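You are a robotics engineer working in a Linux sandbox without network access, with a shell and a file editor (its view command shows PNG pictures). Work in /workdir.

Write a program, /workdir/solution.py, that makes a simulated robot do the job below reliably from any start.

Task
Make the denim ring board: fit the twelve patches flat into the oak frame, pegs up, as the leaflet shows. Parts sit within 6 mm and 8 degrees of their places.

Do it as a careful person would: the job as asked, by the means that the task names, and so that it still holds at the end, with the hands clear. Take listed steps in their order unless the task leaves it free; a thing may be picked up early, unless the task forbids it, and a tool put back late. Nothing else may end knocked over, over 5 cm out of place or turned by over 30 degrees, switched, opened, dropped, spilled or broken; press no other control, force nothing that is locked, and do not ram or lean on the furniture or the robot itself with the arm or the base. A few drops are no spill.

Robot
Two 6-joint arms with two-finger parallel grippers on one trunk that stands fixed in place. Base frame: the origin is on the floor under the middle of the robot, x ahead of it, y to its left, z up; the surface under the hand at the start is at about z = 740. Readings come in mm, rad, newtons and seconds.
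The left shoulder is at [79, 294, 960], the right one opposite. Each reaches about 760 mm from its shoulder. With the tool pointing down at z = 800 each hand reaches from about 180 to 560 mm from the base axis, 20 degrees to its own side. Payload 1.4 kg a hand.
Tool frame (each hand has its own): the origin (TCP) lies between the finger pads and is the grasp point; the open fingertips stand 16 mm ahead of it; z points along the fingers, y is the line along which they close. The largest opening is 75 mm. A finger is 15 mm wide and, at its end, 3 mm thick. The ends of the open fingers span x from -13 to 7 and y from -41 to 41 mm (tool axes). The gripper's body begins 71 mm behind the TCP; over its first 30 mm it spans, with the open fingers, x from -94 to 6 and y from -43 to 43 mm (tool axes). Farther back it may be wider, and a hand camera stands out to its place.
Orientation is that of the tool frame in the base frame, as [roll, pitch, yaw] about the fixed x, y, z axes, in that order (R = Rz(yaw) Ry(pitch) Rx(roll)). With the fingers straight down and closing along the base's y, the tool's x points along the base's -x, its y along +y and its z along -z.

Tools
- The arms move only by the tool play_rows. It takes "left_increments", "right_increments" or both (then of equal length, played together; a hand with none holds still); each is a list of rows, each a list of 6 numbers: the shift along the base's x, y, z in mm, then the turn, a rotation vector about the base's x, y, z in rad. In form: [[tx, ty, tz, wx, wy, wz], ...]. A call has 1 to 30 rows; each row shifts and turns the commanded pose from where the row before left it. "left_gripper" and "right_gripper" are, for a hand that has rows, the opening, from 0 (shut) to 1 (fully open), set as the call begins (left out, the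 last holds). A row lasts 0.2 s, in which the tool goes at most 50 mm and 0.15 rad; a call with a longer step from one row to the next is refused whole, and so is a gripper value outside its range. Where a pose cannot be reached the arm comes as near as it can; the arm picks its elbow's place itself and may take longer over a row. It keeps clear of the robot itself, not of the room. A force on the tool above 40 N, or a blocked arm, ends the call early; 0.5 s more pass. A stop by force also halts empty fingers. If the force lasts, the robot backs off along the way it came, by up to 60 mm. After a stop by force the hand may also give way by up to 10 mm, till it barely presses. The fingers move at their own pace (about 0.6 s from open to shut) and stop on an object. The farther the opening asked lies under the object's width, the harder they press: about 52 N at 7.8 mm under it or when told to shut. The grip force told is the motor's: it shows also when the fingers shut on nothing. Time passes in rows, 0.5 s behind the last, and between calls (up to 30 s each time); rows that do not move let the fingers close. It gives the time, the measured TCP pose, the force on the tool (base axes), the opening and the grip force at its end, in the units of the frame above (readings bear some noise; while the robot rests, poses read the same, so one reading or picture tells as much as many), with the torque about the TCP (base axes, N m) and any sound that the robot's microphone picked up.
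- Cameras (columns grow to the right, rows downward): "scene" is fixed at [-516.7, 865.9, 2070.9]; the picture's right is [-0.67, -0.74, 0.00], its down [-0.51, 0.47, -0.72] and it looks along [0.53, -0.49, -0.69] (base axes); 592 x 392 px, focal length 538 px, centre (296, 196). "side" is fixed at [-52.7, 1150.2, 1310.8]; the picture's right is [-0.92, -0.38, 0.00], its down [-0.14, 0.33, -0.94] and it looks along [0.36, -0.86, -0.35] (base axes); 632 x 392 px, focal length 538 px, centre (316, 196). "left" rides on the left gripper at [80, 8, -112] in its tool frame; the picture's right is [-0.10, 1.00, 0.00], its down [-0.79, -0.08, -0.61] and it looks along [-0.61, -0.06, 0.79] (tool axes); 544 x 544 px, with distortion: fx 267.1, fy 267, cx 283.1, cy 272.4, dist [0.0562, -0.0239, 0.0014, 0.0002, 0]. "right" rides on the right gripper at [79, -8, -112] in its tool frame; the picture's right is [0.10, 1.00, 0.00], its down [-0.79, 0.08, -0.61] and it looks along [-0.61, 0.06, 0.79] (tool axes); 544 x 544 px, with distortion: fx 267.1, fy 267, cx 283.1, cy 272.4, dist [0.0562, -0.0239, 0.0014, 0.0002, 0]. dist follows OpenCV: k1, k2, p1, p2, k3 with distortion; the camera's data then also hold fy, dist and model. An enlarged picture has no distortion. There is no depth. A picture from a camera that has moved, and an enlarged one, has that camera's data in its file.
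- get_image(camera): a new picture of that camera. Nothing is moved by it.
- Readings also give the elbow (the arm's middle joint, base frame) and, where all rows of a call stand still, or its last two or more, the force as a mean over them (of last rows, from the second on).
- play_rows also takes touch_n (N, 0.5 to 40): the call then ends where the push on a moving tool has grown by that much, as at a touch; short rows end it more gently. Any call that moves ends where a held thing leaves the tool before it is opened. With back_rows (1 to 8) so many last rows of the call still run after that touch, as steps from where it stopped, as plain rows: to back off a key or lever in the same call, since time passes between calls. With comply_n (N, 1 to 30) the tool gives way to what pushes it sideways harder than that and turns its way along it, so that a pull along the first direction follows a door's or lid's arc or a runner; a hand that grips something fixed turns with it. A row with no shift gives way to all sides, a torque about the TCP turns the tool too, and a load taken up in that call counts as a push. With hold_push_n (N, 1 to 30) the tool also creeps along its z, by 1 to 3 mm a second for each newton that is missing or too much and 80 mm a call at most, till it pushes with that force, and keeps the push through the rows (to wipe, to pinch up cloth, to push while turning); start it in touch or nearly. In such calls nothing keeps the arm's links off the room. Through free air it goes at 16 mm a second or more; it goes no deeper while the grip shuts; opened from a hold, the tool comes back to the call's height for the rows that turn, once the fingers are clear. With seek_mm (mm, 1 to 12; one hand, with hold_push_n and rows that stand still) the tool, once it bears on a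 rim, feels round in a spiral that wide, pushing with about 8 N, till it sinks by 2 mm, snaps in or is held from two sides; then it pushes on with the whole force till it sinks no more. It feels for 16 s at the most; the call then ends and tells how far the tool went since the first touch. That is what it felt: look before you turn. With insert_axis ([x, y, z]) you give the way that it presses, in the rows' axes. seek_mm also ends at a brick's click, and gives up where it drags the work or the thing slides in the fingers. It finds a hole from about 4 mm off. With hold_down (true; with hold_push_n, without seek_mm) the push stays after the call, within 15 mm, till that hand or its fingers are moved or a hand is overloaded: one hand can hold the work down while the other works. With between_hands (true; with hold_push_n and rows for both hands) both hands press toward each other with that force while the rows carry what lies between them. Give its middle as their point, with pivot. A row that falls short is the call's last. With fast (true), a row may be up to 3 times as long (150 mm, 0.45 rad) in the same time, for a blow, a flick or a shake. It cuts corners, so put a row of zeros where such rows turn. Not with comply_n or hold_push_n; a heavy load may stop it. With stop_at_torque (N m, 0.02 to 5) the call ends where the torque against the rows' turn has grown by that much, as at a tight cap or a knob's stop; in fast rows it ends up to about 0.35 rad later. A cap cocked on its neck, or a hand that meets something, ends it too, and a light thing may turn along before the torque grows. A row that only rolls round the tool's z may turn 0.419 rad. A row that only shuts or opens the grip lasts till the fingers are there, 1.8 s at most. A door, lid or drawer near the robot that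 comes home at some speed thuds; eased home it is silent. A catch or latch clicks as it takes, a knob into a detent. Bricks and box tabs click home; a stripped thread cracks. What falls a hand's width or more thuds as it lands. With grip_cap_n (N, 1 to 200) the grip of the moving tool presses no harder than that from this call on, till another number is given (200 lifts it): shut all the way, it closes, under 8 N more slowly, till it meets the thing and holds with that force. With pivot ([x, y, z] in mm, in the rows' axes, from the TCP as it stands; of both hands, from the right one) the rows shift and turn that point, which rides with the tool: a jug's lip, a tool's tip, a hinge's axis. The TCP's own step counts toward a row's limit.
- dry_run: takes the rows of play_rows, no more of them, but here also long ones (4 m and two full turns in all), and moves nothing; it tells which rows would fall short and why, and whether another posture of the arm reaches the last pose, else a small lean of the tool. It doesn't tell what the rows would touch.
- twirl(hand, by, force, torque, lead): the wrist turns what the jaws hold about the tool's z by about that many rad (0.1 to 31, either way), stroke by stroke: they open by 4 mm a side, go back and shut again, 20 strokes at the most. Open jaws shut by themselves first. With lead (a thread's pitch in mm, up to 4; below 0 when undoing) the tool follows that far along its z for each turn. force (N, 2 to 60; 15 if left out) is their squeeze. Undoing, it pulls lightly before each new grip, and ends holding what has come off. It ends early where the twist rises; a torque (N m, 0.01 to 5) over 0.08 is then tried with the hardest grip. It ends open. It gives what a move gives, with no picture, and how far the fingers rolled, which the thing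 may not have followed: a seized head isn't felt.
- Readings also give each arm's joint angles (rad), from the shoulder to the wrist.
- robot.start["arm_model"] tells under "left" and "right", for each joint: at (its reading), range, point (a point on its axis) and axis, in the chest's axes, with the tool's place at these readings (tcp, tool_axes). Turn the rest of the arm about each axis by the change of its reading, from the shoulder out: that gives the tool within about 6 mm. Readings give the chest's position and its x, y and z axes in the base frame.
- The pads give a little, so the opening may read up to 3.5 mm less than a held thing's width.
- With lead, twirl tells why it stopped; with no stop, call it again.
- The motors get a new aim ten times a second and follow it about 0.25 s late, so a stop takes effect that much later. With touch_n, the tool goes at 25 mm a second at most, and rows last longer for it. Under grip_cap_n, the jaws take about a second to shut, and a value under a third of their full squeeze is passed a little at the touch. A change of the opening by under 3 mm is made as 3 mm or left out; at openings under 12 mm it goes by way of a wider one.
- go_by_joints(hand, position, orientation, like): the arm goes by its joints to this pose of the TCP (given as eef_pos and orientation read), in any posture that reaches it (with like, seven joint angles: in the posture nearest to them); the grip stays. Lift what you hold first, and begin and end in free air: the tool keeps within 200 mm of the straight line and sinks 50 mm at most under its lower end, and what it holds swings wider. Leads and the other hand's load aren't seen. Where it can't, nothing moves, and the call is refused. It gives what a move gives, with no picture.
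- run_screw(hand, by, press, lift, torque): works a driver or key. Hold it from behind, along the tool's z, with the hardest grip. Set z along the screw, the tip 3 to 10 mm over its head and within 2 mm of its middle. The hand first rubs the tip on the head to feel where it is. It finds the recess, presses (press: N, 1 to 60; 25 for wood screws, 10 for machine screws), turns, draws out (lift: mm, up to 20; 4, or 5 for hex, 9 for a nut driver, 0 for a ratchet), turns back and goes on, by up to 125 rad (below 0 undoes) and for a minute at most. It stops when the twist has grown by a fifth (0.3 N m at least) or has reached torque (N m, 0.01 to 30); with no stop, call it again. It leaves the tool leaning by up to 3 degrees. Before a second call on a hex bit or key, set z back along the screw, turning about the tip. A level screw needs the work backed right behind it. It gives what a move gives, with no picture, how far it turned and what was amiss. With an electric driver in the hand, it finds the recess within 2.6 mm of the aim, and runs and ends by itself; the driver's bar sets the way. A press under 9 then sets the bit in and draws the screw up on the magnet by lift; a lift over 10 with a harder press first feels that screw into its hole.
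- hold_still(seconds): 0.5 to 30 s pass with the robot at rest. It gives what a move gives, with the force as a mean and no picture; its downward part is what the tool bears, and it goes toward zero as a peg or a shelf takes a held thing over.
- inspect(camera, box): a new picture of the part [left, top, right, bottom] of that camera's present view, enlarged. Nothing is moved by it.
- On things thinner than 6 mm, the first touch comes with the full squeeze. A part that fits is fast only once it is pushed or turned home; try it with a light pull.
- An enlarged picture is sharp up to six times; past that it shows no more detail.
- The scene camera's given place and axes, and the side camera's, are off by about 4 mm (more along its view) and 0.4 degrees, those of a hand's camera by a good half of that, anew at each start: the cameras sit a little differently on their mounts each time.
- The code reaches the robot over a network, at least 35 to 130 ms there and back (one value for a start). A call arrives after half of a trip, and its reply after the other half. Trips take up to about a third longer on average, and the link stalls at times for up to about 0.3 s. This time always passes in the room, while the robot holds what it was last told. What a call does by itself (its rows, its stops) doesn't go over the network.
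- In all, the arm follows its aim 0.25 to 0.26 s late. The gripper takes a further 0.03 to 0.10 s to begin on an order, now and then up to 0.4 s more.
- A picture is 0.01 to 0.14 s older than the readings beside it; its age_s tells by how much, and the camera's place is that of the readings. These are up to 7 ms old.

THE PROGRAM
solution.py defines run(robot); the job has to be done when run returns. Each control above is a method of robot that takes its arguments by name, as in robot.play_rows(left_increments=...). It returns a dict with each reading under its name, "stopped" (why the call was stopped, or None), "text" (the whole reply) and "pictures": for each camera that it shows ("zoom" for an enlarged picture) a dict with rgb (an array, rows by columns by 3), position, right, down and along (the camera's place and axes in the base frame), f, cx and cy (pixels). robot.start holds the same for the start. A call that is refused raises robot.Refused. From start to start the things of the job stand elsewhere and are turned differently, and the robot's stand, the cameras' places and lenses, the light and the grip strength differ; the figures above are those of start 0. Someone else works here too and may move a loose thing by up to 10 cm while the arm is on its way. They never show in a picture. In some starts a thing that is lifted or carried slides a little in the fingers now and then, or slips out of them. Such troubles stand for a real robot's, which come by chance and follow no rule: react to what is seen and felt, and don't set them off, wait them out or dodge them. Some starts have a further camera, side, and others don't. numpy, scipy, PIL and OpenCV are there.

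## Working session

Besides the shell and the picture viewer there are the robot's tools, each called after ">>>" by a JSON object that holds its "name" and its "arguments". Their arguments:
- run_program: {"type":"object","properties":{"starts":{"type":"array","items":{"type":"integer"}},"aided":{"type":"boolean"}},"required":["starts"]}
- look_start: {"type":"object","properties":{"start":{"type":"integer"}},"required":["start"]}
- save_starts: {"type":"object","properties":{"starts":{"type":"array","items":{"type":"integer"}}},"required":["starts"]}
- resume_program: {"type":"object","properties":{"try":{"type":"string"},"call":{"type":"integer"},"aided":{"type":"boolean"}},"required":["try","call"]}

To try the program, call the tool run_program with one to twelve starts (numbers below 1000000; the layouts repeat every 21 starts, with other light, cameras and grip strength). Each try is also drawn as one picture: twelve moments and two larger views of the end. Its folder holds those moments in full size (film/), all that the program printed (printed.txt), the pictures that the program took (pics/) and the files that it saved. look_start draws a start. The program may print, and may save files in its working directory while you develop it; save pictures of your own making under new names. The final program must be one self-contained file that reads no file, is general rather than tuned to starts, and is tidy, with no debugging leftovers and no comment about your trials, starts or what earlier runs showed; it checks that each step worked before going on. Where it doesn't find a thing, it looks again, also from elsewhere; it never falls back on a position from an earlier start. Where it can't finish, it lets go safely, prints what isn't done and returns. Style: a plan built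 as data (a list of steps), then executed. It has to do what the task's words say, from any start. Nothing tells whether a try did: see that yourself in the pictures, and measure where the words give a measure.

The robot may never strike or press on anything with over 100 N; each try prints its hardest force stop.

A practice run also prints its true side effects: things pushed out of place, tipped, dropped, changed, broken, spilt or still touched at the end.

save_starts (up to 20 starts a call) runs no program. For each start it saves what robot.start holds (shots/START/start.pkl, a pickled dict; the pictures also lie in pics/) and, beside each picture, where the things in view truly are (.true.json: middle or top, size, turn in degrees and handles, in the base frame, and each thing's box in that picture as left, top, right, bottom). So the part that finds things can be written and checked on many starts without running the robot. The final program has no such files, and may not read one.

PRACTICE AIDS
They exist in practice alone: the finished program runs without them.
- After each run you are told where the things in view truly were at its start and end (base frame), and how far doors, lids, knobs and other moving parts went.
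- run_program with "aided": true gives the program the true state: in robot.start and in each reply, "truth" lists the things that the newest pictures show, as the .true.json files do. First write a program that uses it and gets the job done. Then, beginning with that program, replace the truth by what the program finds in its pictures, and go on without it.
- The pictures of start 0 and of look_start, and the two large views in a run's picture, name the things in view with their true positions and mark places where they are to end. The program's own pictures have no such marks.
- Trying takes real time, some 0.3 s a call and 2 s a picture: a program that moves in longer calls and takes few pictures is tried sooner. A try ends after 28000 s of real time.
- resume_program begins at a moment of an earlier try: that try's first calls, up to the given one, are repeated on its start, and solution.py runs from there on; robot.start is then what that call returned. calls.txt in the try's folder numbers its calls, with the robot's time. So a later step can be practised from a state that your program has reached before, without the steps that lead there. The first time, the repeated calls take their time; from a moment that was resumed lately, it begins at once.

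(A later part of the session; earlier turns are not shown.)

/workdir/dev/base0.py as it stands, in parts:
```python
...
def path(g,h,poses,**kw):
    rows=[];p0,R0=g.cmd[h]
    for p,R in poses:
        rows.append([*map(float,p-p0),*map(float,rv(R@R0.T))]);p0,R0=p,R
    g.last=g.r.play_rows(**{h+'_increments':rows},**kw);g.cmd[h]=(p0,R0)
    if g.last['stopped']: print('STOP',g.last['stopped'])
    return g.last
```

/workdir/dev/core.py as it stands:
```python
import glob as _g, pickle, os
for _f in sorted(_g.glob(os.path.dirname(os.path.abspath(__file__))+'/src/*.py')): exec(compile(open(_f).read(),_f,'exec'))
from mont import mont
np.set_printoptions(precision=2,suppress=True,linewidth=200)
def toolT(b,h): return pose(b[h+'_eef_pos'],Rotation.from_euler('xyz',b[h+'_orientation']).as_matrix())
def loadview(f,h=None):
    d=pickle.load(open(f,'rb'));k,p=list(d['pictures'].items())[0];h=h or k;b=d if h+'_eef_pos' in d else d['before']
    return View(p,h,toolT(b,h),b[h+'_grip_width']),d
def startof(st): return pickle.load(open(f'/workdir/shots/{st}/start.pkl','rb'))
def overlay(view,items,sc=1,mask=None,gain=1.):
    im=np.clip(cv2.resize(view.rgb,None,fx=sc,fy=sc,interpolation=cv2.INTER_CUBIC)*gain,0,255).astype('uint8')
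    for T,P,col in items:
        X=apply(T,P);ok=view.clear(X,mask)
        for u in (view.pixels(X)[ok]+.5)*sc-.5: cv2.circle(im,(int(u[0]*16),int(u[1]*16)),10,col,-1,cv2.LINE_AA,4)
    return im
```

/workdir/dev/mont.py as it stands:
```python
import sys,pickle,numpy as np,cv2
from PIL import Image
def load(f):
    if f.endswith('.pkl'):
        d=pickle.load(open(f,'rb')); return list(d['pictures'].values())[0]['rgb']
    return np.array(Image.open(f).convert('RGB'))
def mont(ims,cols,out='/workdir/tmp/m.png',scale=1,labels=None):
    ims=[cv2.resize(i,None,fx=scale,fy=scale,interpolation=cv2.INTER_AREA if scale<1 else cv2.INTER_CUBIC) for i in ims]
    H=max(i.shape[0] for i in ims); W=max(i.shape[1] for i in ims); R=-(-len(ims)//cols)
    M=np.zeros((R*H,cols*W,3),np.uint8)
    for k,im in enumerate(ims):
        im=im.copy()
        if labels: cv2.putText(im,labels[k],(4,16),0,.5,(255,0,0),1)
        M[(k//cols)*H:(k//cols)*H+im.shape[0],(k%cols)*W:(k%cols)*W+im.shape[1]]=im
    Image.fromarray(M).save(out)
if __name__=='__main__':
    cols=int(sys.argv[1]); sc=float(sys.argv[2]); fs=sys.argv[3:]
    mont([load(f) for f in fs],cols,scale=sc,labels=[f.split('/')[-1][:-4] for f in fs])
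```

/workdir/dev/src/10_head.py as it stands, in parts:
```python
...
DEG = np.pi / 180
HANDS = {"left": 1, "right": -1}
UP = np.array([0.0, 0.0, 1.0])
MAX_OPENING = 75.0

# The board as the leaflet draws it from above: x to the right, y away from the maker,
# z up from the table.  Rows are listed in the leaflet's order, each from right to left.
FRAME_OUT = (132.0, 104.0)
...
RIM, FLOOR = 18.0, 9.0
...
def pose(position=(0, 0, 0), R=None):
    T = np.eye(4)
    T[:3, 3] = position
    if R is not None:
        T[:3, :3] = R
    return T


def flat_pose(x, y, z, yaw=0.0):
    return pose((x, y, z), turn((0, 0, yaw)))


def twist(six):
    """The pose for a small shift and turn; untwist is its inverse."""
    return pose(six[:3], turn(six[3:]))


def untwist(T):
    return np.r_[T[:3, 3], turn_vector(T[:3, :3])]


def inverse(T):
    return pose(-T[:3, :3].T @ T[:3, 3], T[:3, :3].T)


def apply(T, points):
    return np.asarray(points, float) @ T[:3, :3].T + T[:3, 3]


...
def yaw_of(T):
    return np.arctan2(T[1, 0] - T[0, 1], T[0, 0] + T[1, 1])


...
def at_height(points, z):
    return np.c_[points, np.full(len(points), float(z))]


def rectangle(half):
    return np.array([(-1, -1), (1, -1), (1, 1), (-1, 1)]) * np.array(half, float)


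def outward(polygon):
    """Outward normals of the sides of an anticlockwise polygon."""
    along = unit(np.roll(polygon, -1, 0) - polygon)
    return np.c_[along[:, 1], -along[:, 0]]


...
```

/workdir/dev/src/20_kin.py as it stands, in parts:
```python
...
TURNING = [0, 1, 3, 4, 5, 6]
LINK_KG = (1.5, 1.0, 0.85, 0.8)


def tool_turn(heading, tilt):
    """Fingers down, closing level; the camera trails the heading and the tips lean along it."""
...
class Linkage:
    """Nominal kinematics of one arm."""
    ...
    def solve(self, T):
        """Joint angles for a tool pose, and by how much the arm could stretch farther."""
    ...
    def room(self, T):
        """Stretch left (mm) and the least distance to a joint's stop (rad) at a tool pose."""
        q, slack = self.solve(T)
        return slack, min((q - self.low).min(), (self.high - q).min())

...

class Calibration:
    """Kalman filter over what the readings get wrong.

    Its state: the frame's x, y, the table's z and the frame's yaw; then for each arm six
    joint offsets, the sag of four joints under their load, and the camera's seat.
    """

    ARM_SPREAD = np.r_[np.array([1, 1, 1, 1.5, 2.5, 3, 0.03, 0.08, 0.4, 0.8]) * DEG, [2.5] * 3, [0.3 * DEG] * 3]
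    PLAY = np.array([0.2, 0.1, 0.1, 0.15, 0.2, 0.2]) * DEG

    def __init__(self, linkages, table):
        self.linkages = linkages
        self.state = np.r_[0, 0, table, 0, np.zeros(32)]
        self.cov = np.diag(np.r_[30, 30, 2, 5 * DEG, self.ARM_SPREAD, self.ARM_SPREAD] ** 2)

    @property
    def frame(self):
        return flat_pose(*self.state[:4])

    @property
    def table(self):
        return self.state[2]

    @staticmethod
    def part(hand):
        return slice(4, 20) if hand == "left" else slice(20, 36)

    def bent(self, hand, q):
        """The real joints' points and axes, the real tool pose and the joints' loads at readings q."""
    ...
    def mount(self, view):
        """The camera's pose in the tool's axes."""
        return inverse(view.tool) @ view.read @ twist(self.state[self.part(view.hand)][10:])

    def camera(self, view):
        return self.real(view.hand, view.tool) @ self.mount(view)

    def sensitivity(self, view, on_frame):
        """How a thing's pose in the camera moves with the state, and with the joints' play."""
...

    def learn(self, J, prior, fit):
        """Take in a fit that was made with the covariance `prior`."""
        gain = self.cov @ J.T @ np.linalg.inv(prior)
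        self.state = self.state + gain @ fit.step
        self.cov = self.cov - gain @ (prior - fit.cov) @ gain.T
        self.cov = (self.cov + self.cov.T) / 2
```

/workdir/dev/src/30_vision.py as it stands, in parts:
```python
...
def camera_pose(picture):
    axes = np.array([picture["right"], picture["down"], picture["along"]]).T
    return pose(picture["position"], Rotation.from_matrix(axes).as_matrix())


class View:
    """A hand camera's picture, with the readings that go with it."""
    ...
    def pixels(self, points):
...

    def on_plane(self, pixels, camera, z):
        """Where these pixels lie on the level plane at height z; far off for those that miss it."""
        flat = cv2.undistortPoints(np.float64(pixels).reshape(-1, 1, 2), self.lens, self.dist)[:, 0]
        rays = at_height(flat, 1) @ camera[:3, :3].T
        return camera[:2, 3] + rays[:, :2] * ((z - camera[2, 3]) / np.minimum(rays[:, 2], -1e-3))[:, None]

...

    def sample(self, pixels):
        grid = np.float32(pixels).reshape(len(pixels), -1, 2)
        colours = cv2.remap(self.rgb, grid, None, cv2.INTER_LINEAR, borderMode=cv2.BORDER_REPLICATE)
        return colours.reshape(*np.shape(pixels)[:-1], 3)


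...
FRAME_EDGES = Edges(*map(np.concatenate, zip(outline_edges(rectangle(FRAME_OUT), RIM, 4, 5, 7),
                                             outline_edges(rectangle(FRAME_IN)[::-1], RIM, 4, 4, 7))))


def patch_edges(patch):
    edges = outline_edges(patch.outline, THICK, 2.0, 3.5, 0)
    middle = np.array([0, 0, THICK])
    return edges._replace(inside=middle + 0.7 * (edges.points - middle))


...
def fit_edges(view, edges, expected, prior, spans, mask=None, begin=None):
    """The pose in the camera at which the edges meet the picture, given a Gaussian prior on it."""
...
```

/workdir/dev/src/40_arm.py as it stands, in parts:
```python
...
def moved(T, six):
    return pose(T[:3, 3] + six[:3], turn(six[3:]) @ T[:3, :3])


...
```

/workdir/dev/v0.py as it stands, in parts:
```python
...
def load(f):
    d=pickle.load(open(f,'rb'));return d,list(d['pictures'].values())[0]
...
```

```bash
cd /workdir/dev && cat >> core.py <<'E'
from PIL import Image
def loadrun(d):
    """log entries with pictures filled in; views = [(call index, View)]"""
    d=d if d.startswith('/') else '/workdir/runs/'+d
    log=pickle.load(open(d+'/log.pk','rb'));files=[f for f in sorted(_g.glob(d+'/pics/*.png'),key=lambda f:int(f.split('/')[-1].split('_')[0])) if not f.split('/')[-1].startswith('000')]
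    k=0
    for name,kw,rep in log:
        for cam,p in rep.get('pictures',{}).items():
            if name=='start': p['file']=f'{d}/pics/000_{cam}.png'
            else: p['file']=files[k];k+=1
    return log
def withrgb(p): return {**p,'rgb':np.array(Image.open(p['file']).convert('RGB'))}
def runviews(log):
    s=log[0][2];mount={h:inverse(toolT(s,h))@camera_pose(s['pictures'][h]) for h in HANDS};last=s;out=[]
    for i,(name,kw,rep) in enumerate(log):
        if 'left_grip_width' in rep: last=rep
        if name in('get_image','inspect') and kw['camera'] in HANDS:
            h=kw['camera'];p=withrgb(list(rep['pictures'].values())[0])
            v=View(p,h,camera_pose(p)@inverse(mount[h]),last[h+'_grip_width']);v.call=i;v.truth=rep.get('truth');v.last=last;out.append(v)
    return out
E
cat > /tmp/a.py <<'E'
import sys;sys.path.insert(0,'/workdir/dev')
from core import *
for st in (7,13,14,9):
    log=loadrun(f'007_start{st}');L=Linkage('left',log[0][2]);C=toolT(log[0][2],'left')
    for i,(n,k,r) in enumerate(log):
        for row in k.get('left_increments',[]): C=moved(C,np.array(row))
        if i in(80,81,82): print(st,'cmd slack %.1f read slack %.1f'%(L.room(C)[0],L.room(toolT(r,'left'))[0]),'q3',r['left_joint angles'][3],r['text'][:0])
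print(log[81][2]['text'][:300]);print(loadrun('007_start7')[81][2]['text'][:400])
V=runviews(loadrun('007_start10'));print([np.abs(untwist(inverse(v.tool)@toolT(v.last,v.hand))[:3]).max().round(1) for v in V])
mont([np.uint8(v.rgb[:400]) for v in V[:11]],4,scale=.75)
E
python3 /tmp/a.py
```

```text
7 cmd slack -30.8 read slack 1.8 q3 0.422 
7 cmd slack -29.0 read slack 5.0 q3 0.52 
7 cmd slack -28.3 read slack 4.0 q3 0.496 
13 cmd slack -40.7 read slack 2.7 q3 0.429 
13 cmd slack -38.9 read slack 4.5 q3 0.499 
13 cmd slack -38.1 read slack 4.3 q3 0.497 
14 cmd slack -0.5 read slack 2.1 q3 0.401 
14 cmd slack 1.5 read slack 4.4 q3 0.499 
14 cmd slack 2.1 read slack 4.5 q3 0.497 
9 cmd slack 26.5 read slack 27.7 q3 0.901 
9 cmd slack 28.5 read slack 30.0 q3 0.929 
9 cmd slack 29.0 read slack 29.0 q3 0.915 
t: 126.6
left_eef_pos: [540.7, 22.4, 835.4]
left_orientation: [-3.14, 0.441, 2.793]
left_contact_force: [0.0, -0.4, 0.3]
left_ft_torque: [0.01, 0.03, -0.04]
left_grip_width: 0.0
left_gripper_force: 42.1
left_joint angles: [0.532, 1.004, 0.0, 0.929, 0.773, 1.648, 0.166]
left_elbow: [269.0, 176.9, 110
t: 127.3
left_eef_pos: [516.6, -32.6, 842.2]
left_orientation: [3.138, 0.394, 2.852]
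left_contact_force: [7.1, -5.0, -0.2]
left_ft_torque: [0.03, 0.07, 0.0]
left_grip_width: 0.0
left_gripper_force: 41.8
left_joint angles: [0.646, 1.194, 0.0, 0.52, 1.058, 1.709, 0.332]
left_elbow: [272.0, 140.2, 1057.1]
right_eef_pos: [269.6, -428.9, 999.2]
right_orientation: [-3.136, -0.007, 2.702]
right_contact_f
[np.float64(0.2), np.float64(0.3), np.float64(0.6), np.float64(0.2), np.float64(0.3), np.float64(0.3), np.float64(0.7), np.float64(0.3), np.float64(0.2), np.float64(0.3), np.float64(0.2), np.float64(0.2), np.float64(0.2), np.float64(0.1), np.float64(0.1), np.float64(0.6), np.float64(0.5), np.float64(0.4), np.float64(0.2), np.float64(0.4), np.float64(0.2), np.float64(0.2)]
```

View /workdir/tmp/m.png

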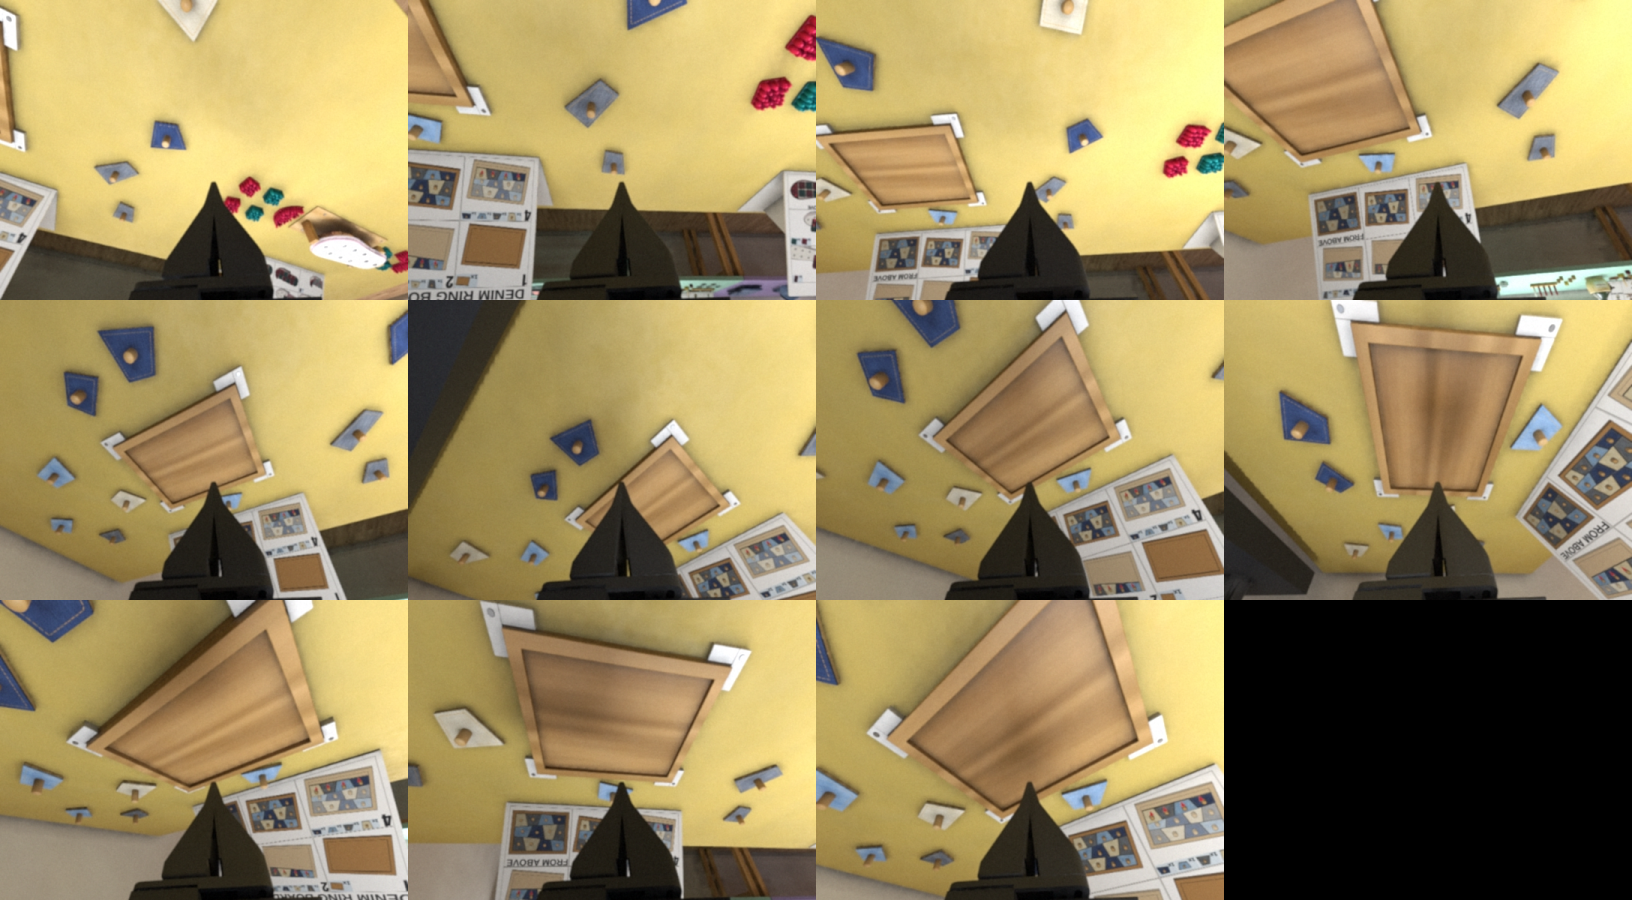

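```bash
cd /workdir/dev && cat > src/32_find.py <<'E'


def materials(view):
    """Masks of the cloth, the oak and the bare table in a picture, told apart by hue."""
    r, g, b = cv2.split(cv2.GaussianBlur(view.rgb, (0, 0), 0.8) + 4)
    green, blue = g / r, b / g
    seen = view.blind == 0
    yellow = seen & (blue < 0.72) & (green > 0.78) & (green < 1.1) & (g > 40)
    if yellow.sum() < 500:
        return (np.zeros_like(seen),) * 3
    green, blue = green - np.median(green[yellow]), blue - np.median(blue[yellow])
    cloth = seen & (blue > 0.22) & (green > -0.05)
    oak = seen & (green < -0.08) & (blue < 0.4) & ~cloth
    return cloth, oak, seen & (abs(green) < 0.08) & ~cloth


def blobs(mask, least):
    """Outlines of the regions of a mask that cover at least so many pixels."""
    mask = cv2.morphologyEx(np.uint8(mask), cv2.MORPH_OPEN, np.ones((3, 3), np.uint8))
    outlines = cv2.findContours(mask, cv2.RETR_EXTERNAL, cv2.CHAIN_APPROX_NONE)[0]
    return [outline[:, 0] for outline in outlines if cv2.contourArea(outline) >= least]


def rough_frame(view, camera, table):
    """The frame's pose from its silhouette and how badly its size fits (mm), or None."""
    found = []
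    for outline in blobs(materials(view)[1], 2500):
        points = np.float32(view.on_plane(outline, camera, table + 0.75 * RIM))
        middle, size, angle = cv2.minAreaRect(points)
        yaw = angle * DEG + (np.pi / 2 if size[0] < size[1] else 0)
        miss = np.abs(np.sort(size)[::-1] - 2 * np.array(FRAME_OUT)).sum()
        if miss < 90 and cv2.contourArea(points) > 0.75 * size[0] * size[1]:
            # The board's y points away from the robot.
            found.append((flat_pose(*middle, table, yaw % np.pi - np.pi), miss))
    return min(found, key=lambda entry: entry[1], default=None)
E
cat > t2.py <<'E'
from core import *
import sys,time
def calibrate(log,V,talk=True,ims=None):
    s=log[0][2];L={h:Linkage(h,s) for h in HANDS};cal=Calibration(L,740.)
    R=[(rough_frame(v,cal.camera(v),740.),i) for i,v in enumerate(V[:6])];R=[(r,i) for r,i in R if r]
    (F,miss),i=min(R,key=lambda e:e[0][1]);cal.state[:4]=*F[:3,3],yaw_of(F)
    if talk: print('rough',[(i,int(r[1]),r[0][:2,3].round()) for r,i in R],cal.state[:4])
    for h in HANDS:
        out=[]
        for v in [v for v in V if v.hand==h][6:]+[v for v in V if v.hand==h][:6]:
            J,play=cal.sensitivity(v,True);prior=J@cal.cov@J.T+play+np.diag([.3]*3+[.001]*3)**2
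            cam=cal.camera(v);exp=inverse(cam)@cal.frame;r=rough_frame(v,cam,cal.table)
            fits=[fit_edges(v,FRAME_EDGES,exp,prior,sp,begin=b) for b in [exp]+([inverse(cam)@r[0]] if r else []) for sp in((8,5,3,2,2),(4,3,2,2))]
            fit=max(fits,key=lambda f:f.share*f.count)
            ok=fit.share>.75 and fit.count>150
            if ims is not None: ims.append(overlay(v,[(fit.pose,FRAME_EDGES.points,(0,255,0) if ok else (255,0,0))])[:330])
            if ok: cal.learn(J,prior,fit)
            out.append((fit.share,fit.count,np.linalg.norm(fit.step[:3]),np.linalg.norm(fit.step[3:])/DEG,fit.step@np.linalg.solve(prior,fit.step)))
        o=np.array(out).T;own=cal.state[cal.part(h)]
        if talk: print(h,'dq',own[:6]/DEG,'cam',own[10:13]);print('  share',o[0],'n',o[1]);print('  mm',o[2].round(1),'deg',o[3].round(1),'chi',o[4].round())
    if talk: print('frame',cal.state[:3],cal.state[3]/DEG)
    return cal
if __name__=='__main__':
    ims=[]
    for st in sys.argv[1:]:
        log=loadrun(f'007_start{st}');V=runviews(log);print('---',st);calibrate(log,V,True,ims)
    mont(ims[:5]+ims[11:16],4,scale=.75)
E
python3 t2.py 2 7 9 10 13 14
```

```text
--- 2
rough [(2, 31, array([524.,  69.])), (3, 23, array([517.,  64.])), (4, 5, array([507.,  72.]))] [506.52  72.48 740.    -1.53]
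left dq [ 0.11  0.06 -0.35  0.24  1.82 -1.94] cam [ 0.67 -0.8   1.29]
  share [0.9  0.89 0.9  0.97 0.83 0.5  0.99 0.98 0.93 0.95 0.93] n [356. 353. 371. 413. 272.  58. 120. 431. 301. 367. 265.]
  mm [18.8  3.2  2.   2.1  0.3  7.   1.8  2.   0.2  0.9  1. ] deg [2.5 0.5 0.2 0.4 0.2 0.4 0.3 0.6 0.2 0.1 0.3] chi [1. 1. 2. 3. 1. 7. 2. 6. 1. 1. 2.]
right dq [-0.73  0.34 -0.82  0.77 -1.38  1.91] cam [1.58 0.78 2.85]
  share [0.96 0.95 0.92 0.83 0.85 0.   0.   0.96 0.97 0.96 0.96] n [380. 416. 363. 345. 291.   0.   0. 262. 232. 356. 181.]
  mm [7.2 4.8 1.9 0.9 0.8 0.  0.  2.1 0.6 1.5 1.4] deg [2.9 0.6 0.3 1.  0.2 0.  0.  0.9 0.5 0.1 0.4] chi [ 3.  7.  2.  8.  1.  0.  0. 14.  5.  1.  2.]
frame [511.37  82.79 739.86] -90.07154549804346
--- 7
rough [(4, 5, array([ 481., -109.]))] [ 480.87 -108.86  740.     -1.62]
left dq [ 0.64  0.07 -0.88 -2.03  0.82  2.4 ] cam [ 1.74 -0.5  -0.51]
  share [0.99 0.89 0.95 0.96 0.91 0.   0.   0.99 0.99 0.98 0.97] n [407. 393. 381. 423. 312.   0.   0. 243. 220. 409. 149.]
  mm [32.3  6.2  1.8  4.2  1.5  0.   0.   1.8  1.3  0.8  0.9] deg [2.3 1.2 0.3 0.4 0.2 0.  0.  0.7 0.4 0.1 0.2] chi [ 3.  2.  2. 11.  1.  0.  0.  7.  4.  1.  1.]
right dq [-0.52  0.11 -0.03 -0.7   1.66  3.67] cam [2.33 2.06 1.53]
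  share [0.95 0.9  0.95 0.83 0.84 0.96 0.97 0.95 0.94 0.95 0.97] n [391. 363. 415. 313. 288. 128. 108. 420. 261. 377. 303.]
  mm [8.6 5.5 1.5 1.6 1.6 2.1 1.4 1.  0.3 0.9 0.8] deg [4.5 0.3 0.2 0.3 0.2 0.8 0.4 0.6 0.2 0.2 0.5] chi [ 3.  4.  1.  3.  3. 12.  3.  6.  0.  1.  4.]
frame [ 517.57 -125.88  740.14] -90.82571688009362
--- 9
rough [(2, 42, array([535., -30.])), (3, 43, array([530., -42.])), (4, 28, array([521., -33.]))] [520.8  -33.33 740.    -1.51]
left dq [-0.05 -0.27  0.05  0.66  1.76 -2.52] cam [ 0.67 -0.1   1.29]
  share [0.95 0.89 0.97 0.96 0.85 0.   1.   0.97 0.92 0.95 0.97] n [374. 359. 382. 422. 280.   0.  28. 384. 293. 363. 193.]
  mm [23.7  4.9  1.   2.9  0.5  0.   2.7  5.3  1.1  0.3  1.5] deg [2.6 0.9 0.3 0.9 0.2 0.  0.4 0.9 0.4 0.2 0.5] chi [ 2.  5.  1. 11.  1.  0.  3. 13.  4.  1.  4.]
right dq [ 2.22 -1.24  0.28 -4.86 -0.99 -1.55] cam [ 0.63  0.78 -1.6 ]
  share [0.97 0.95 0.94 0.82 0.81 0.   0.96 0.96 0.98 0.95 0.97] n [388. 419. 381. 269. 258.   0.  46. 385. 245. 381. 259.]
  mm [15.5  4.9  6.3  9.1  0.5  0.   0.5  3.9  1.2  1.9  2.4] deg [4.7 0.4 0.6 0.7 0.2 0.  0.2 0.7 0.3 0.3 0.5] chi [11. 14. 10. 35.  1.  0.  1. 19.  3.  6.  8.]
frame [518.9   -3.39 737.79] -87.9028734849112
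--- 10
rough [(2, 28, array([523.,  20.])), (3, 26, array([525.,  16.])), (4, 14, array([519.,  11.]))] [519.14  11.23 740.    -1.56]
left dq [ 0.46  0.07 -0.37  1.52  1.47  0.67] cam [-1.09 -2.72 -3.16]
  share [0.89 0.88 0.94 0.93 0.83 0.   0.98 0.96 0.93 0.89 0.88] n [348. 349. 376. 387. 283.   0.  90. 418. 305. 339. 201.]
  mm [21.5  6.3  2.9  2.2  1.4  0.   2.   2.8  0.4  0.3  1.5] deg [2.5 0.4 0.9 0.7 0.3 0.  0.3 0.7 0.3 0.1 0.4] chi [3. 4. 3. 5. 3. 0. 2. 7. 1. 0. 3.]
right dq [ 0.    0.55 -0.38  2.06  1.14  1.53] cam [1.22 0.45 1.38]
  share [0.96 0.93 0.93 0.78 0.75 0.   0.   0.96 0.93 0.96 0.96] n [371. 400. 365. 310. 251.   0.   0. 308. 252. 362. 194.]
  mm [5.3 3.7 2.8 0.7 0.5 0.  0.  1.3 0.9 0.3 1.5] deg [3.6 0.5 0.2 0.7 0.2 0.  0.  0.6 0.5 0.1 0.3] chi [4. 6. 2. 3. 1. 0. 0. 7. 4. 0. 3.]
frame [505.78  29.66 738.41] -90.13133130149455
--- 13
rough [(2, 44, array([586., -74.])), (3, 48, array([581., -87.]))] [585.94 -73.77 740.    -1.54]
left dq [-2.22 -1.65  1.31  1.81  0.52 -0.86] cam [ 0.5  -1.57 -0.69]
  share [0.77 0.74 0.86 0.96 0.86 0.   0.   0.98 0.98 0.95 0.99] n [305. 314. 336. 422. 294.   0.   0. 390. 347. 280. 142.]
  mm [34.3  8.1  8.5 11.9  7.7  0.   0.  29.6  1.4  4.7  2.5] deg [2.3 1.6 0.9 1.1 1.3 0.  0.  0.6 0.5 0.1 0.5] chi [ 4. 19. 14. 51. 70.  0.  0. 57.  6. 19.  6.]
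right dq [0. 0. 0. 0. 0. 0.] cam [0. 0. 0.]
  share [0.43 0.54 0.41 0.17 0.46 0.   0.37 0.59 0.37 0.59 0.68] n [173. 217. 170.  68. 169.   0.  47. 259. 153. 214. 179.]
  mm [27.3 34.8 16.9 15.  21.1  0.  10.9 22.5 19.3 27.7 16.9] deg [4.8 5.5 4.2 1.3 3.9 0.  1.2 1.7 2.7 3.2 2.3] chi [25. 27. 20.  2. 21.  0.  1.  5. 12. 26.  5.]
frame [559.19 -45.72 740.92] -86.74005969780755
--- 14
rough [(2, 15, array([457., -54.])), (4, 19, array([472., -34.]))] [456.7  -53.99 740.    -1.58]
left dq [ 2.64 -2.04  1.81 -7.35  0.14  0.45] cam [ 3.36 -1.16 -4.02]
  share [0.96 0.9  0.94 0.64 0.76 0.   0.   0.98 0.99 0.98 0.98] n [391. 366. 364. 282. 240.   0.   0. 301. 229. 409. 267.]
  mm [63.5 16.3  7.3  4.6 11.2  0.   0.  11.5  1.4  2.3  2.4] deg [5.5 0.8 0.2 0.4 0.4 0.  0.  0.7 0.4 0.3 0.6] chi [14. 63. 15.  8. 94.  0.  0. 19.  3.  7.  8.]
right dq [-0.83 -0.09 -0.07  0.63  2.34  2.43] cam [2.53 2.98 2.93]
  share [0.68 0.95 0.94 0.83 0.8  0.   0.63 0.96 0.96 0.98 0.98] n [268. 399. 389. 322. 265.   0.  51. 405. 260. 374. 262.]
  mm [20.1 11.3  5.8  3.3  1.5  0.   1.1  4.4  1.3  0.6  1.6] deg [4.5 4.6 0.8 0.4 0.2 0.  0.3 0.5 0.3 0.1 0.2] chi [ 8.  4.  9.  5.  1.  0.  1. 17.  2.  1.  3.]
frame [515.15 -82.2  737.76] -92.14364496722014
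```

```bash
cd /workdir/dev && python3 t2.py 13 >/dev/null
```

```text
(no output)
```

View /workdir/tmp/m.png

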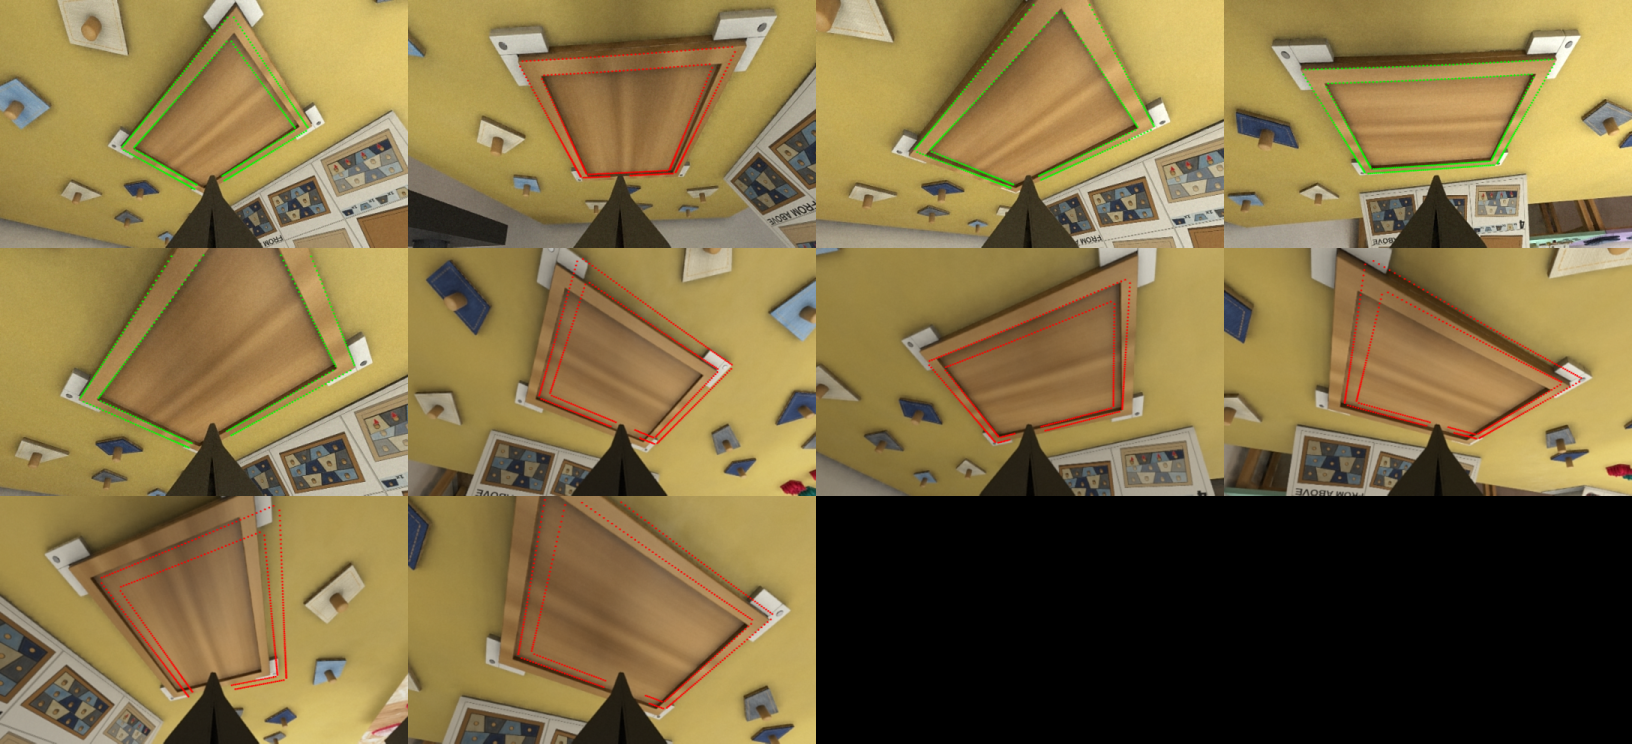

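```bash
cd /workdir/dev && python3 - <<'E'
s=open('src/20_kin.py').read()
a=s.index('class Calibration:');
s=s[:a]+'''class Calibration:
    """What the readings get wrong, estimated from all sightings of the frame.

    Its state: the frame's x, y, the table's z and the frame's yaw; then for each arm six
    joint offsets, the sag of four joints under their load, and the camera's seat.
    """

    ARM_SPREAD = np.r_[np.array([1, 1, 1, 1.5, 2.5, 3, 0.03, 0.08, 0.4, 0.8]) * DEG, [2.5] * 3, [0.3 * DEG] * 3]
    PLAY = np.array([0.2, 0.15, 0.15, 0.25, 0.3, 0.3]) * DEG
    NOISE = np.diag([0.3] * 3 + [0.05 * DEG] * 3) ** 2

    def __init__(self, linkages):
        self.linkages, self.sightings = linkages, []
        self.guess = np.r_[0, 0, TABLE, 0, np.zeros(32)]
        self.spread = np.r_[60, 60, 1, 8 * DEG, self.ARM_SPREAD, self.ARM_SPREAD]
        self.state, self.cov = self.guess.copy(), np.diag(self.spread ** 2)

    def begin(self, frame):
        self.guess[:4] = self.state[:4] = *frame[:3, 3], yaw_of(frame)

'''+s[s.index('    @property\n    def frame(self)'):s.index('    def learn(self')]+'''    def doubt(self, view, on_frame):
        """Covariance of a thing's pose in the camera, if its pose on the table or frame is known."""
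        J, play = self.sensitivity(view, on_frame)
        return J @ self.cov @ J.T + play + self.NOISE

    def learn(self, view, seen, cov):
        """Take in the frame's pose as seen in a view.  Sightings that disagree count less."""
        self.sightings.append((Sighting(view.hand, view.tool, view.read), seen, cov))
        for _ in range(3 if len(self.sightings) < 14 else 1):
            normal = np.diag(self.spread ** -2.0)
            pull = normal @ (self.guess - self.state)
            for index, (past, seen, cov) in enumerate(self.sightings):
                J, play = self.sensitivity(past, True)
                miss = untwist(seen @ inverse(self.frame) @ self.camera(past))
                weight = np.linalg.inv(cov + play + self.NOISE)
                if index < len(self.sightings) - 1:
                    weight /= 1 + miss @ weight @ miss / 30
                normal += J.T @ weight @ J
                pull += J.T @ weight @ miss
            self.cov = np.linalg.inv(normal)
            self.state = self.state + self.cov @ pull
'''
s=s.replace('LINK_KG = (1.5, 1.0, 0.85, 0.8)\n','LINK_KG = (1.5, 1.0, 0.85, 0.8)\n\nSighting = namedtuple("Sighting", "hand tool read")\n')
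open('src/20_kin.py','w').write(s)
s=open('src/10_head.py').read()
s=s.replace('MAX_OPENING = 75.0\n','MAX_OPENING = 75.0\nTABLE = 740.0\n')
open('src/10_head.py','w').write(s)
s=open('src/30_vision.py').read()
s=s.replace('''    def on_plane(self, pixels, camera, z):
        """Where these pixels lie on the level plane at height z; far off for those that miss it."""
        flat = cv2.undistortPoints(np.float64(pixels).reshape(-1, 1, 2), self.lens, self.dist)[:, 0]
        rays = at_height(flat, 1) @ camera[:3, :3].T
''','''    def slopes(self, pixels):
        return cv2.undistortPoints(np.float64(pixels).reshape(-1, 1, 2), self.lens, self.dist)[:, 0]

    def on_plane(self, pixels, camera, z):
        """Where these pixels lie on the level plane at height z; far off for those that miss it."""
        rays = at_height(self.slopes(pixels), 1) @ camera[:3, :3].T
''').replace('''    def sample(self, pixels):''','''    def cut(self, pixels):
        """Which of these pixels lie at the picture's border or next to the gripper."""
        mask = np.pad(self.blind[1:-1, 1:-1], 1, constant_values=1)
        return cv2.dilate(mask, np.ones((5, 5), np.uint8))[pixels[:, 1], pixels[:, 0]] > 0

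    def sample(self, pixels):''')
open('src/30_vision.py','w').write(s)
s=open('src/32_find.py').read()
s=s[:s.index('def rough_frame')]+'''def fit_silhouette(view, outline, body, expected, prior, begin):
    """The pose in the camera at which a convex body fills an outline."""
    points = view.slopes(outline[~view.cut(outline)][::3])
    T, stiffness = begin, np.linalg.inv(prior)

    def outside(T):
        seen = apply(T, body)
        hull = cv2.convexHull(np.float32(seen[:, :2] / np.maximum(seen[:, 2:], 20)))[:, 0]
        return ((points[:, None] - hull) * outward(hull)).sum(2).max(1) * view.lens[0, 0]

    nudges = np.diag([0.1] * 3 + [0.0005] * 3)
    for scale in (30, 20, 12, 8, 5, 3, 2, 2):
        miss = outside(T)
        J = np.stack([(outside(twist(nudge) @ T) - miss) / nudge.max() for nudge in nudges], 1)
        weight = 1 / (scale ** 2 + miss ** 2)
        pull = J.T @ (weight * miss) + stiffness @ untwist(T @ inverse(expected))
        T = twist(-np.linalg.solve(J.T @ (J * weight[:, None]) + stiffness, pull)) @ T
    return T, np.mean(abs(outside(T)) < 2)


def frame_outlines(view, camera):
    """Oak regions of about the frame's size: each one's outline and the frame's rough pose."""
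    for outline in blobs(materials(view)[1], 2500):
        points = np.float32(view.on_plane(outline, camera, TABLE + 0.75 * RIM))
        middle, size, angle = cv2.minAreaRect(points)
        yaw = angle * DEG + (np.pi / 2 if size[0] < size[1] else 0)
        fullness = cv2.contourArea(points) / (4 * FRAME_OUT[0] * FRAME_OUT[1])
        if 0.6 < fullness < 1.6 and view.cut(outline).mean() < 0.25:
            # The board's y points away from the robot.
            yield outline, flat_pose(*middle, TABLE, yaw % np.pi - np.pi)


def fit_frame(view, calibration, mask=None, search=False):
    """Fit the frame in a view and, if that works, learn from it.  Gives its pose in the camera."""
    camera, prior = calibration.camera(view), calibration.doubt(view, True)
    expected = inverse(camera) @ calibration.frame
    fits = [fit_edges(view, FRAME_EDGES, expected, prior, spans, mask) for spans in ((6, 4, 2, 2), (3, 2, 2))]
    for outline, rough in frame_outlines(view, camera) if search else ():
        begin, _ = fit_silhouette(view, outline, FRAME_BODY, expected, prior, inverse(camera) @ rough)
        fits.append(fit_edges(view, FRAME_EDGES, expected, prior, (3, 2, 2), mask, begin))
    fit = max(fits, key=lambda fit: fit.share * fit.count)
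    if fit.share < (0.8 if search else 0.6) or fit.count < (150 if search else 40):
        return None
    calibration.learn(view, fit.pose, np.linalg.inv(np.linalg.inv(fit.cov) - 0.999 * np.linalg.inv(prior)))
    return fit
'''
open('src/32_find.py','w').write(s)
s=open('src/30_vision.py').read()
s=s.replace('''def patch_edges(patch):''','''FRAME_BODY = np.r_[at_height(rectangle(FRAME_OUT), 0), at_height(rectangle(FRAME_OUT), RIM)]


def patch_edges(patch):''').replace('''RIM, 4, 4, 7))))


FRAME_BODY''','''RIM, 4, 4, 7))))
FRAME_BODY''')
open('src/30_vision.py','w').write(s)
E
cat > t2.py <<'E'
from core import *
import sys,time
def calibrate(log,V,talk=True,ims=None):
    s=log[0][2];L={h:Linkage(h,s) for h in HANDS};cal=Calibration(L)
    R=[(v.cut(o).mean(),i,F) for i,v in enumerate(V[:6]) for o,F in frame_outlines(v,cal.camera(v))]
    cal.begin(min(R,key=lambda e:e[0])[2])
    if talk: print('rough',[(i,round(c,2),F[:2,3].round()) for c,i,F in R])
    for h in HANDS:
        out=[]
        for v in [v for v in V if v.hand==h][6:]+[v for v in V if v.hand==h][:6]:
            prior=cal.doubt(v,True);fit=v.fit=fit_frame(v,cal,search=True)
            if ims is not None and fit: ims.append(overlay(v,[(fit.pose,FRAME_EDGES.points,(0,255,0))])[:330])
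            out.append((fit.share,fit.count,np.linalg.norm(fit.step[:3]),np.linalg.norm(fit.step[3:])/DEG,fit.step@np.linalg.solve(prior,fit.step)) if fit else (0,)*5)
        o=np.array(out).T;own=cal.state[cal.part(h)]
        if talk: print(h,'dq',own[:6]/DEG,'cam',own[10:13],'share',o[0]);print('  mm',o[2].round(1),'chi',o[4].round())
    if talk: print('frame',cal.state[:3],cal.state[3]/DEG)
    return cal
if __name__=='__main__':
    ims=[]
    for st in sys.argv[1:]:
        t=time.time();log=loadrun(f'007_start{st}');V=runviews(log);print('---',st);calibrate(log,V,True,ims);print(time.time()-t)
    mont(ims[:5]+ims[11:16],4,scale=.75)
E
python3 t2.py 2 7 9 10 13 14
```

```text
--- 2
rough [(2, np.float64(0.0), array([524.,  69.])), (4, np.float64(0.07), array([507.,  72.])), (5, np.float64(0.15), array([503.,  97.]))]
left dq [-0.01  0.34 -0.14 -0.21  1.63 -1.84] cam [ 0.58 -0.34 -0.32] share [0.   0.   0.   0.   0.   0.   0.   0.98 0.   0.93 0.93]
  mm [ 0.   0.   0.   0.   0.   0.   0.  20.2  0.   5.6  1.4] chi [0. 0. 0. 0. 0. 0. 0. 0. 0. 3. 1.]
right dq [-0.78 -0.56  0.86  1.12 -1.65  3.27] cam [-1.49  4.11 -0.96] share [0.   0.   0.86 0.   0.   0.   0.   0.   0.   0.95 0.96]
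  mm [0.  0.  9.6 0.  0.  0.  0.  0.  0.  7.7 2. ] chi [ 0.  0. 10.  0.  0.  0.  0.  0.  0. 23.  2.]
frame [506.36  73.46 739.71] -91.64427786338013
2.2544968128204346
--- 7
rough [(4, np.float64(0.06), array([ 481., -109.]))]
left dq [ 0.1   0.13 -0.68 -2.01  0.85  2.45] cam [ 1.78 -0.81  0.16] share [0.   0.89 0.95 0.96 0.93 0.   0.   0.   0.99 0.98 0.97]
  mm [ 0.  25.2  6.7  4.1  1.4  0.   0.   0.   3.1  1.1  0.8] chi [0. 0. 3. 6. 1. 0. 0. 0. 3. 1. 1.]
right dq [ 0.19  0.69  0.35 -2.41  1.36  2.83] cam [ 1.05  8.7  -0.05] share [0.   0.   0.83 0.   0.   0.   0.   0.   0.   0.93 0.  ]
  mm [ 0.   0.  12.1  0.   0.   0.   0.   0.   0.  16.4  0. ] chi [ 0.  0.  4.  0.  0.  0.  0.  0.  0. 34.  0.]
frame [ 526.98 -116.43  739.43] -89.55456095602868
2.2273247241973877
--- 9
rough [(1, np.float64(0.08), array([1428.,   46.])), (2, np.float64(0.09), array([535., -30.])), (3, np.float64(0.14), array([1281.,  624.])), (4, np.float64(0.14), array([521., -33.]))]
left dq [-2.41  0.33 -0.08  0.42  1.44 -1.94] cam [ 1.22  0.6  -0.75] share [0.   0.89 0.   0.   0.   0.   0.   0.97 0.92 0.95 0.99]
  mm [  0.  738.6   0.    0.    0.    0.    0.   55.2   3.5   2.    0.9] chi [  0. 113.   0.   0.   0.   0.   0.  26.   3.   2.   1.]
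right dq [0. 0. 0. 0. 0. 0.] cam [0. 0. 0.] share [0 0 0 0 0 0 0 0 0 0 0]
  mm [0 0 0 0 0 0 0 0 0 0 0] chi [0 0 0 0 0 0 0 0 0 0 0]
frame [525.37   5.46 739.98] -86.79879971338619
2.0643091201782227
--- 10
rough [(2, np.float64(0.0), array([523.,  20.])), (3, np.float64(0.19), array([1368.,  741.])), (3, np.float64(0.13), array([525.,  16.])), (4, np.float64(0.12), array([519.,  11.]))]
left dq [ 0.02 -0.31  1.41 -0.39  1.49  0.56] cam [-2.45  5.46 -3.83] share [0.   0.   0.87 0.93 0.81 0.   0.   0.96 0.93 0.88 0.87]
  mm [ 0.   0.   5.5 10.6  3.6  0.   0.   2.7  1.   0.7  3.4] chi [ 0.  0.  1. 14.  8.  0.  0.  6.  2.  1.  8.]
right dq [-1.06 -0.69  0.1   3.93  0.    2.04] cam [-2.9   3.61 -1.49] share [0.   0.   0.83 0.   0.   0.   0.   0.   0.   0.   0.92]
  mm [ 0.   0.  12.8  0.   0.   0.   0.   0.   0.   0.   3.7] chi [ 0.  0. 18.  0.  0.  0.  0.  0.  0.  0.  5.]
frame [505.07  16.66 738.93] -91.59055496433237
2.1910974979400635
--- 13
rough [(2, np.float64(0.09), array([586., -74.])), (3, np.float64(0.12), array([1426.,  741.])), (3, np.float64(0.15), array([581., -87.])), (4, np.float64(0.19), array([578., -83.]))]
left dq [-0.07 -0.48  0.72  1.18  0.25 -1.78] cam [0.79 1.65 3.93] share [0.   0.89 0.8  0.83 0.89 0.   0.   0.98 0.97 0.96 0.  ]
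  mm [ 0.  24.  14.5  6.4  3.6  0.   0.   7.9  1.1  1.2  0. ] chi [ 0.  1. 49. 16.  8.  0.  0.  6.  1.  1.  0.]
right dq [ 1.26 -0.57  0.57  2.02 -0.44  1.43] cam [ 1.59 -0.85 -1.07] share [0.   0.   0.   0.   0.   0.   0.   0.   0.   0.   0.87]
  mm [ 0.   0.   0.   0.   0.   0.   0.   0.   0.   0.  32.2] chi [ 0.  0.  0.  0.  0.  0.  0.  0.  0.  0. 10.]
frame [567.45 -50.26 739.87] -87.65741318106406
2.368454933166504
--- 14
rough [(1, np.float64(0.22), array([1085., -161.])), (1, np.float64(0.06), array([1012.,   70.])), (2, np.float64(0.17), array([994., 732.])), (2, np.float64(0.21), array([457., -54.])), (3, np.float64(0.15), array([1011.,  556.])), (4, np.float64(0.06), array([472., -34.]))]
left dq [ 0.08  0.21 -1.14 -5.03  0.47  1.09] cam [ 5.62 -5.58 -2.98] share [0.   0.9  0.   0.   0.   0.   0.   0.98 0.99 0.98 0.98]
  mm [ 0.  37.2  0.   0.   0.   0.   0.  21.   2.9  6.4  3.9] chi [ 0.  7.  0.  0.  0.  0.  0. 21.  2. 10.  8.]
right dq [-0.55  0.35 -0.86  2.14  2.31  2.9 ] cam [-0.26  9.92  0.83] share [0.   0.   0.83 0.   0.   0.   0.   0.86 0.   0.94 0.99]
  mm [ 0.   0.  33.   0.   0.   0.   0.   8.1  0.  12.8  1.2] chi [ 0.  0. 38.  0.  0.  0.  0. 11.  0. 46.  1.]
frame [515.05 -83.39 739.08] -92.30151041278506
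2.5219645500183105
```

```bash
cd /workdir/dev && cat > t3.py <<'E'
from core import *
import sys
ims=[]
for st,i in [(13,6),(13,17),(14,6),(9,17),(2,8),(10,0),(7,18),(14,2)]:
    log=loadrun(f'007_start{st}');v=runviews(log)[i];c,o,t=materials(v)
    m=np.uint8(v.rgb*.5);m[c]+=np.uint8([0,0,127]);m[o]+=np.uint8([127,0,0]);m[t]+=np.uint8([0,70,0]);m[v.blind>0]=60
    ims.append(m[:400])
mont(ims,4,scale=.75)
E
python3 t3.py
```

```text
(no output)
```

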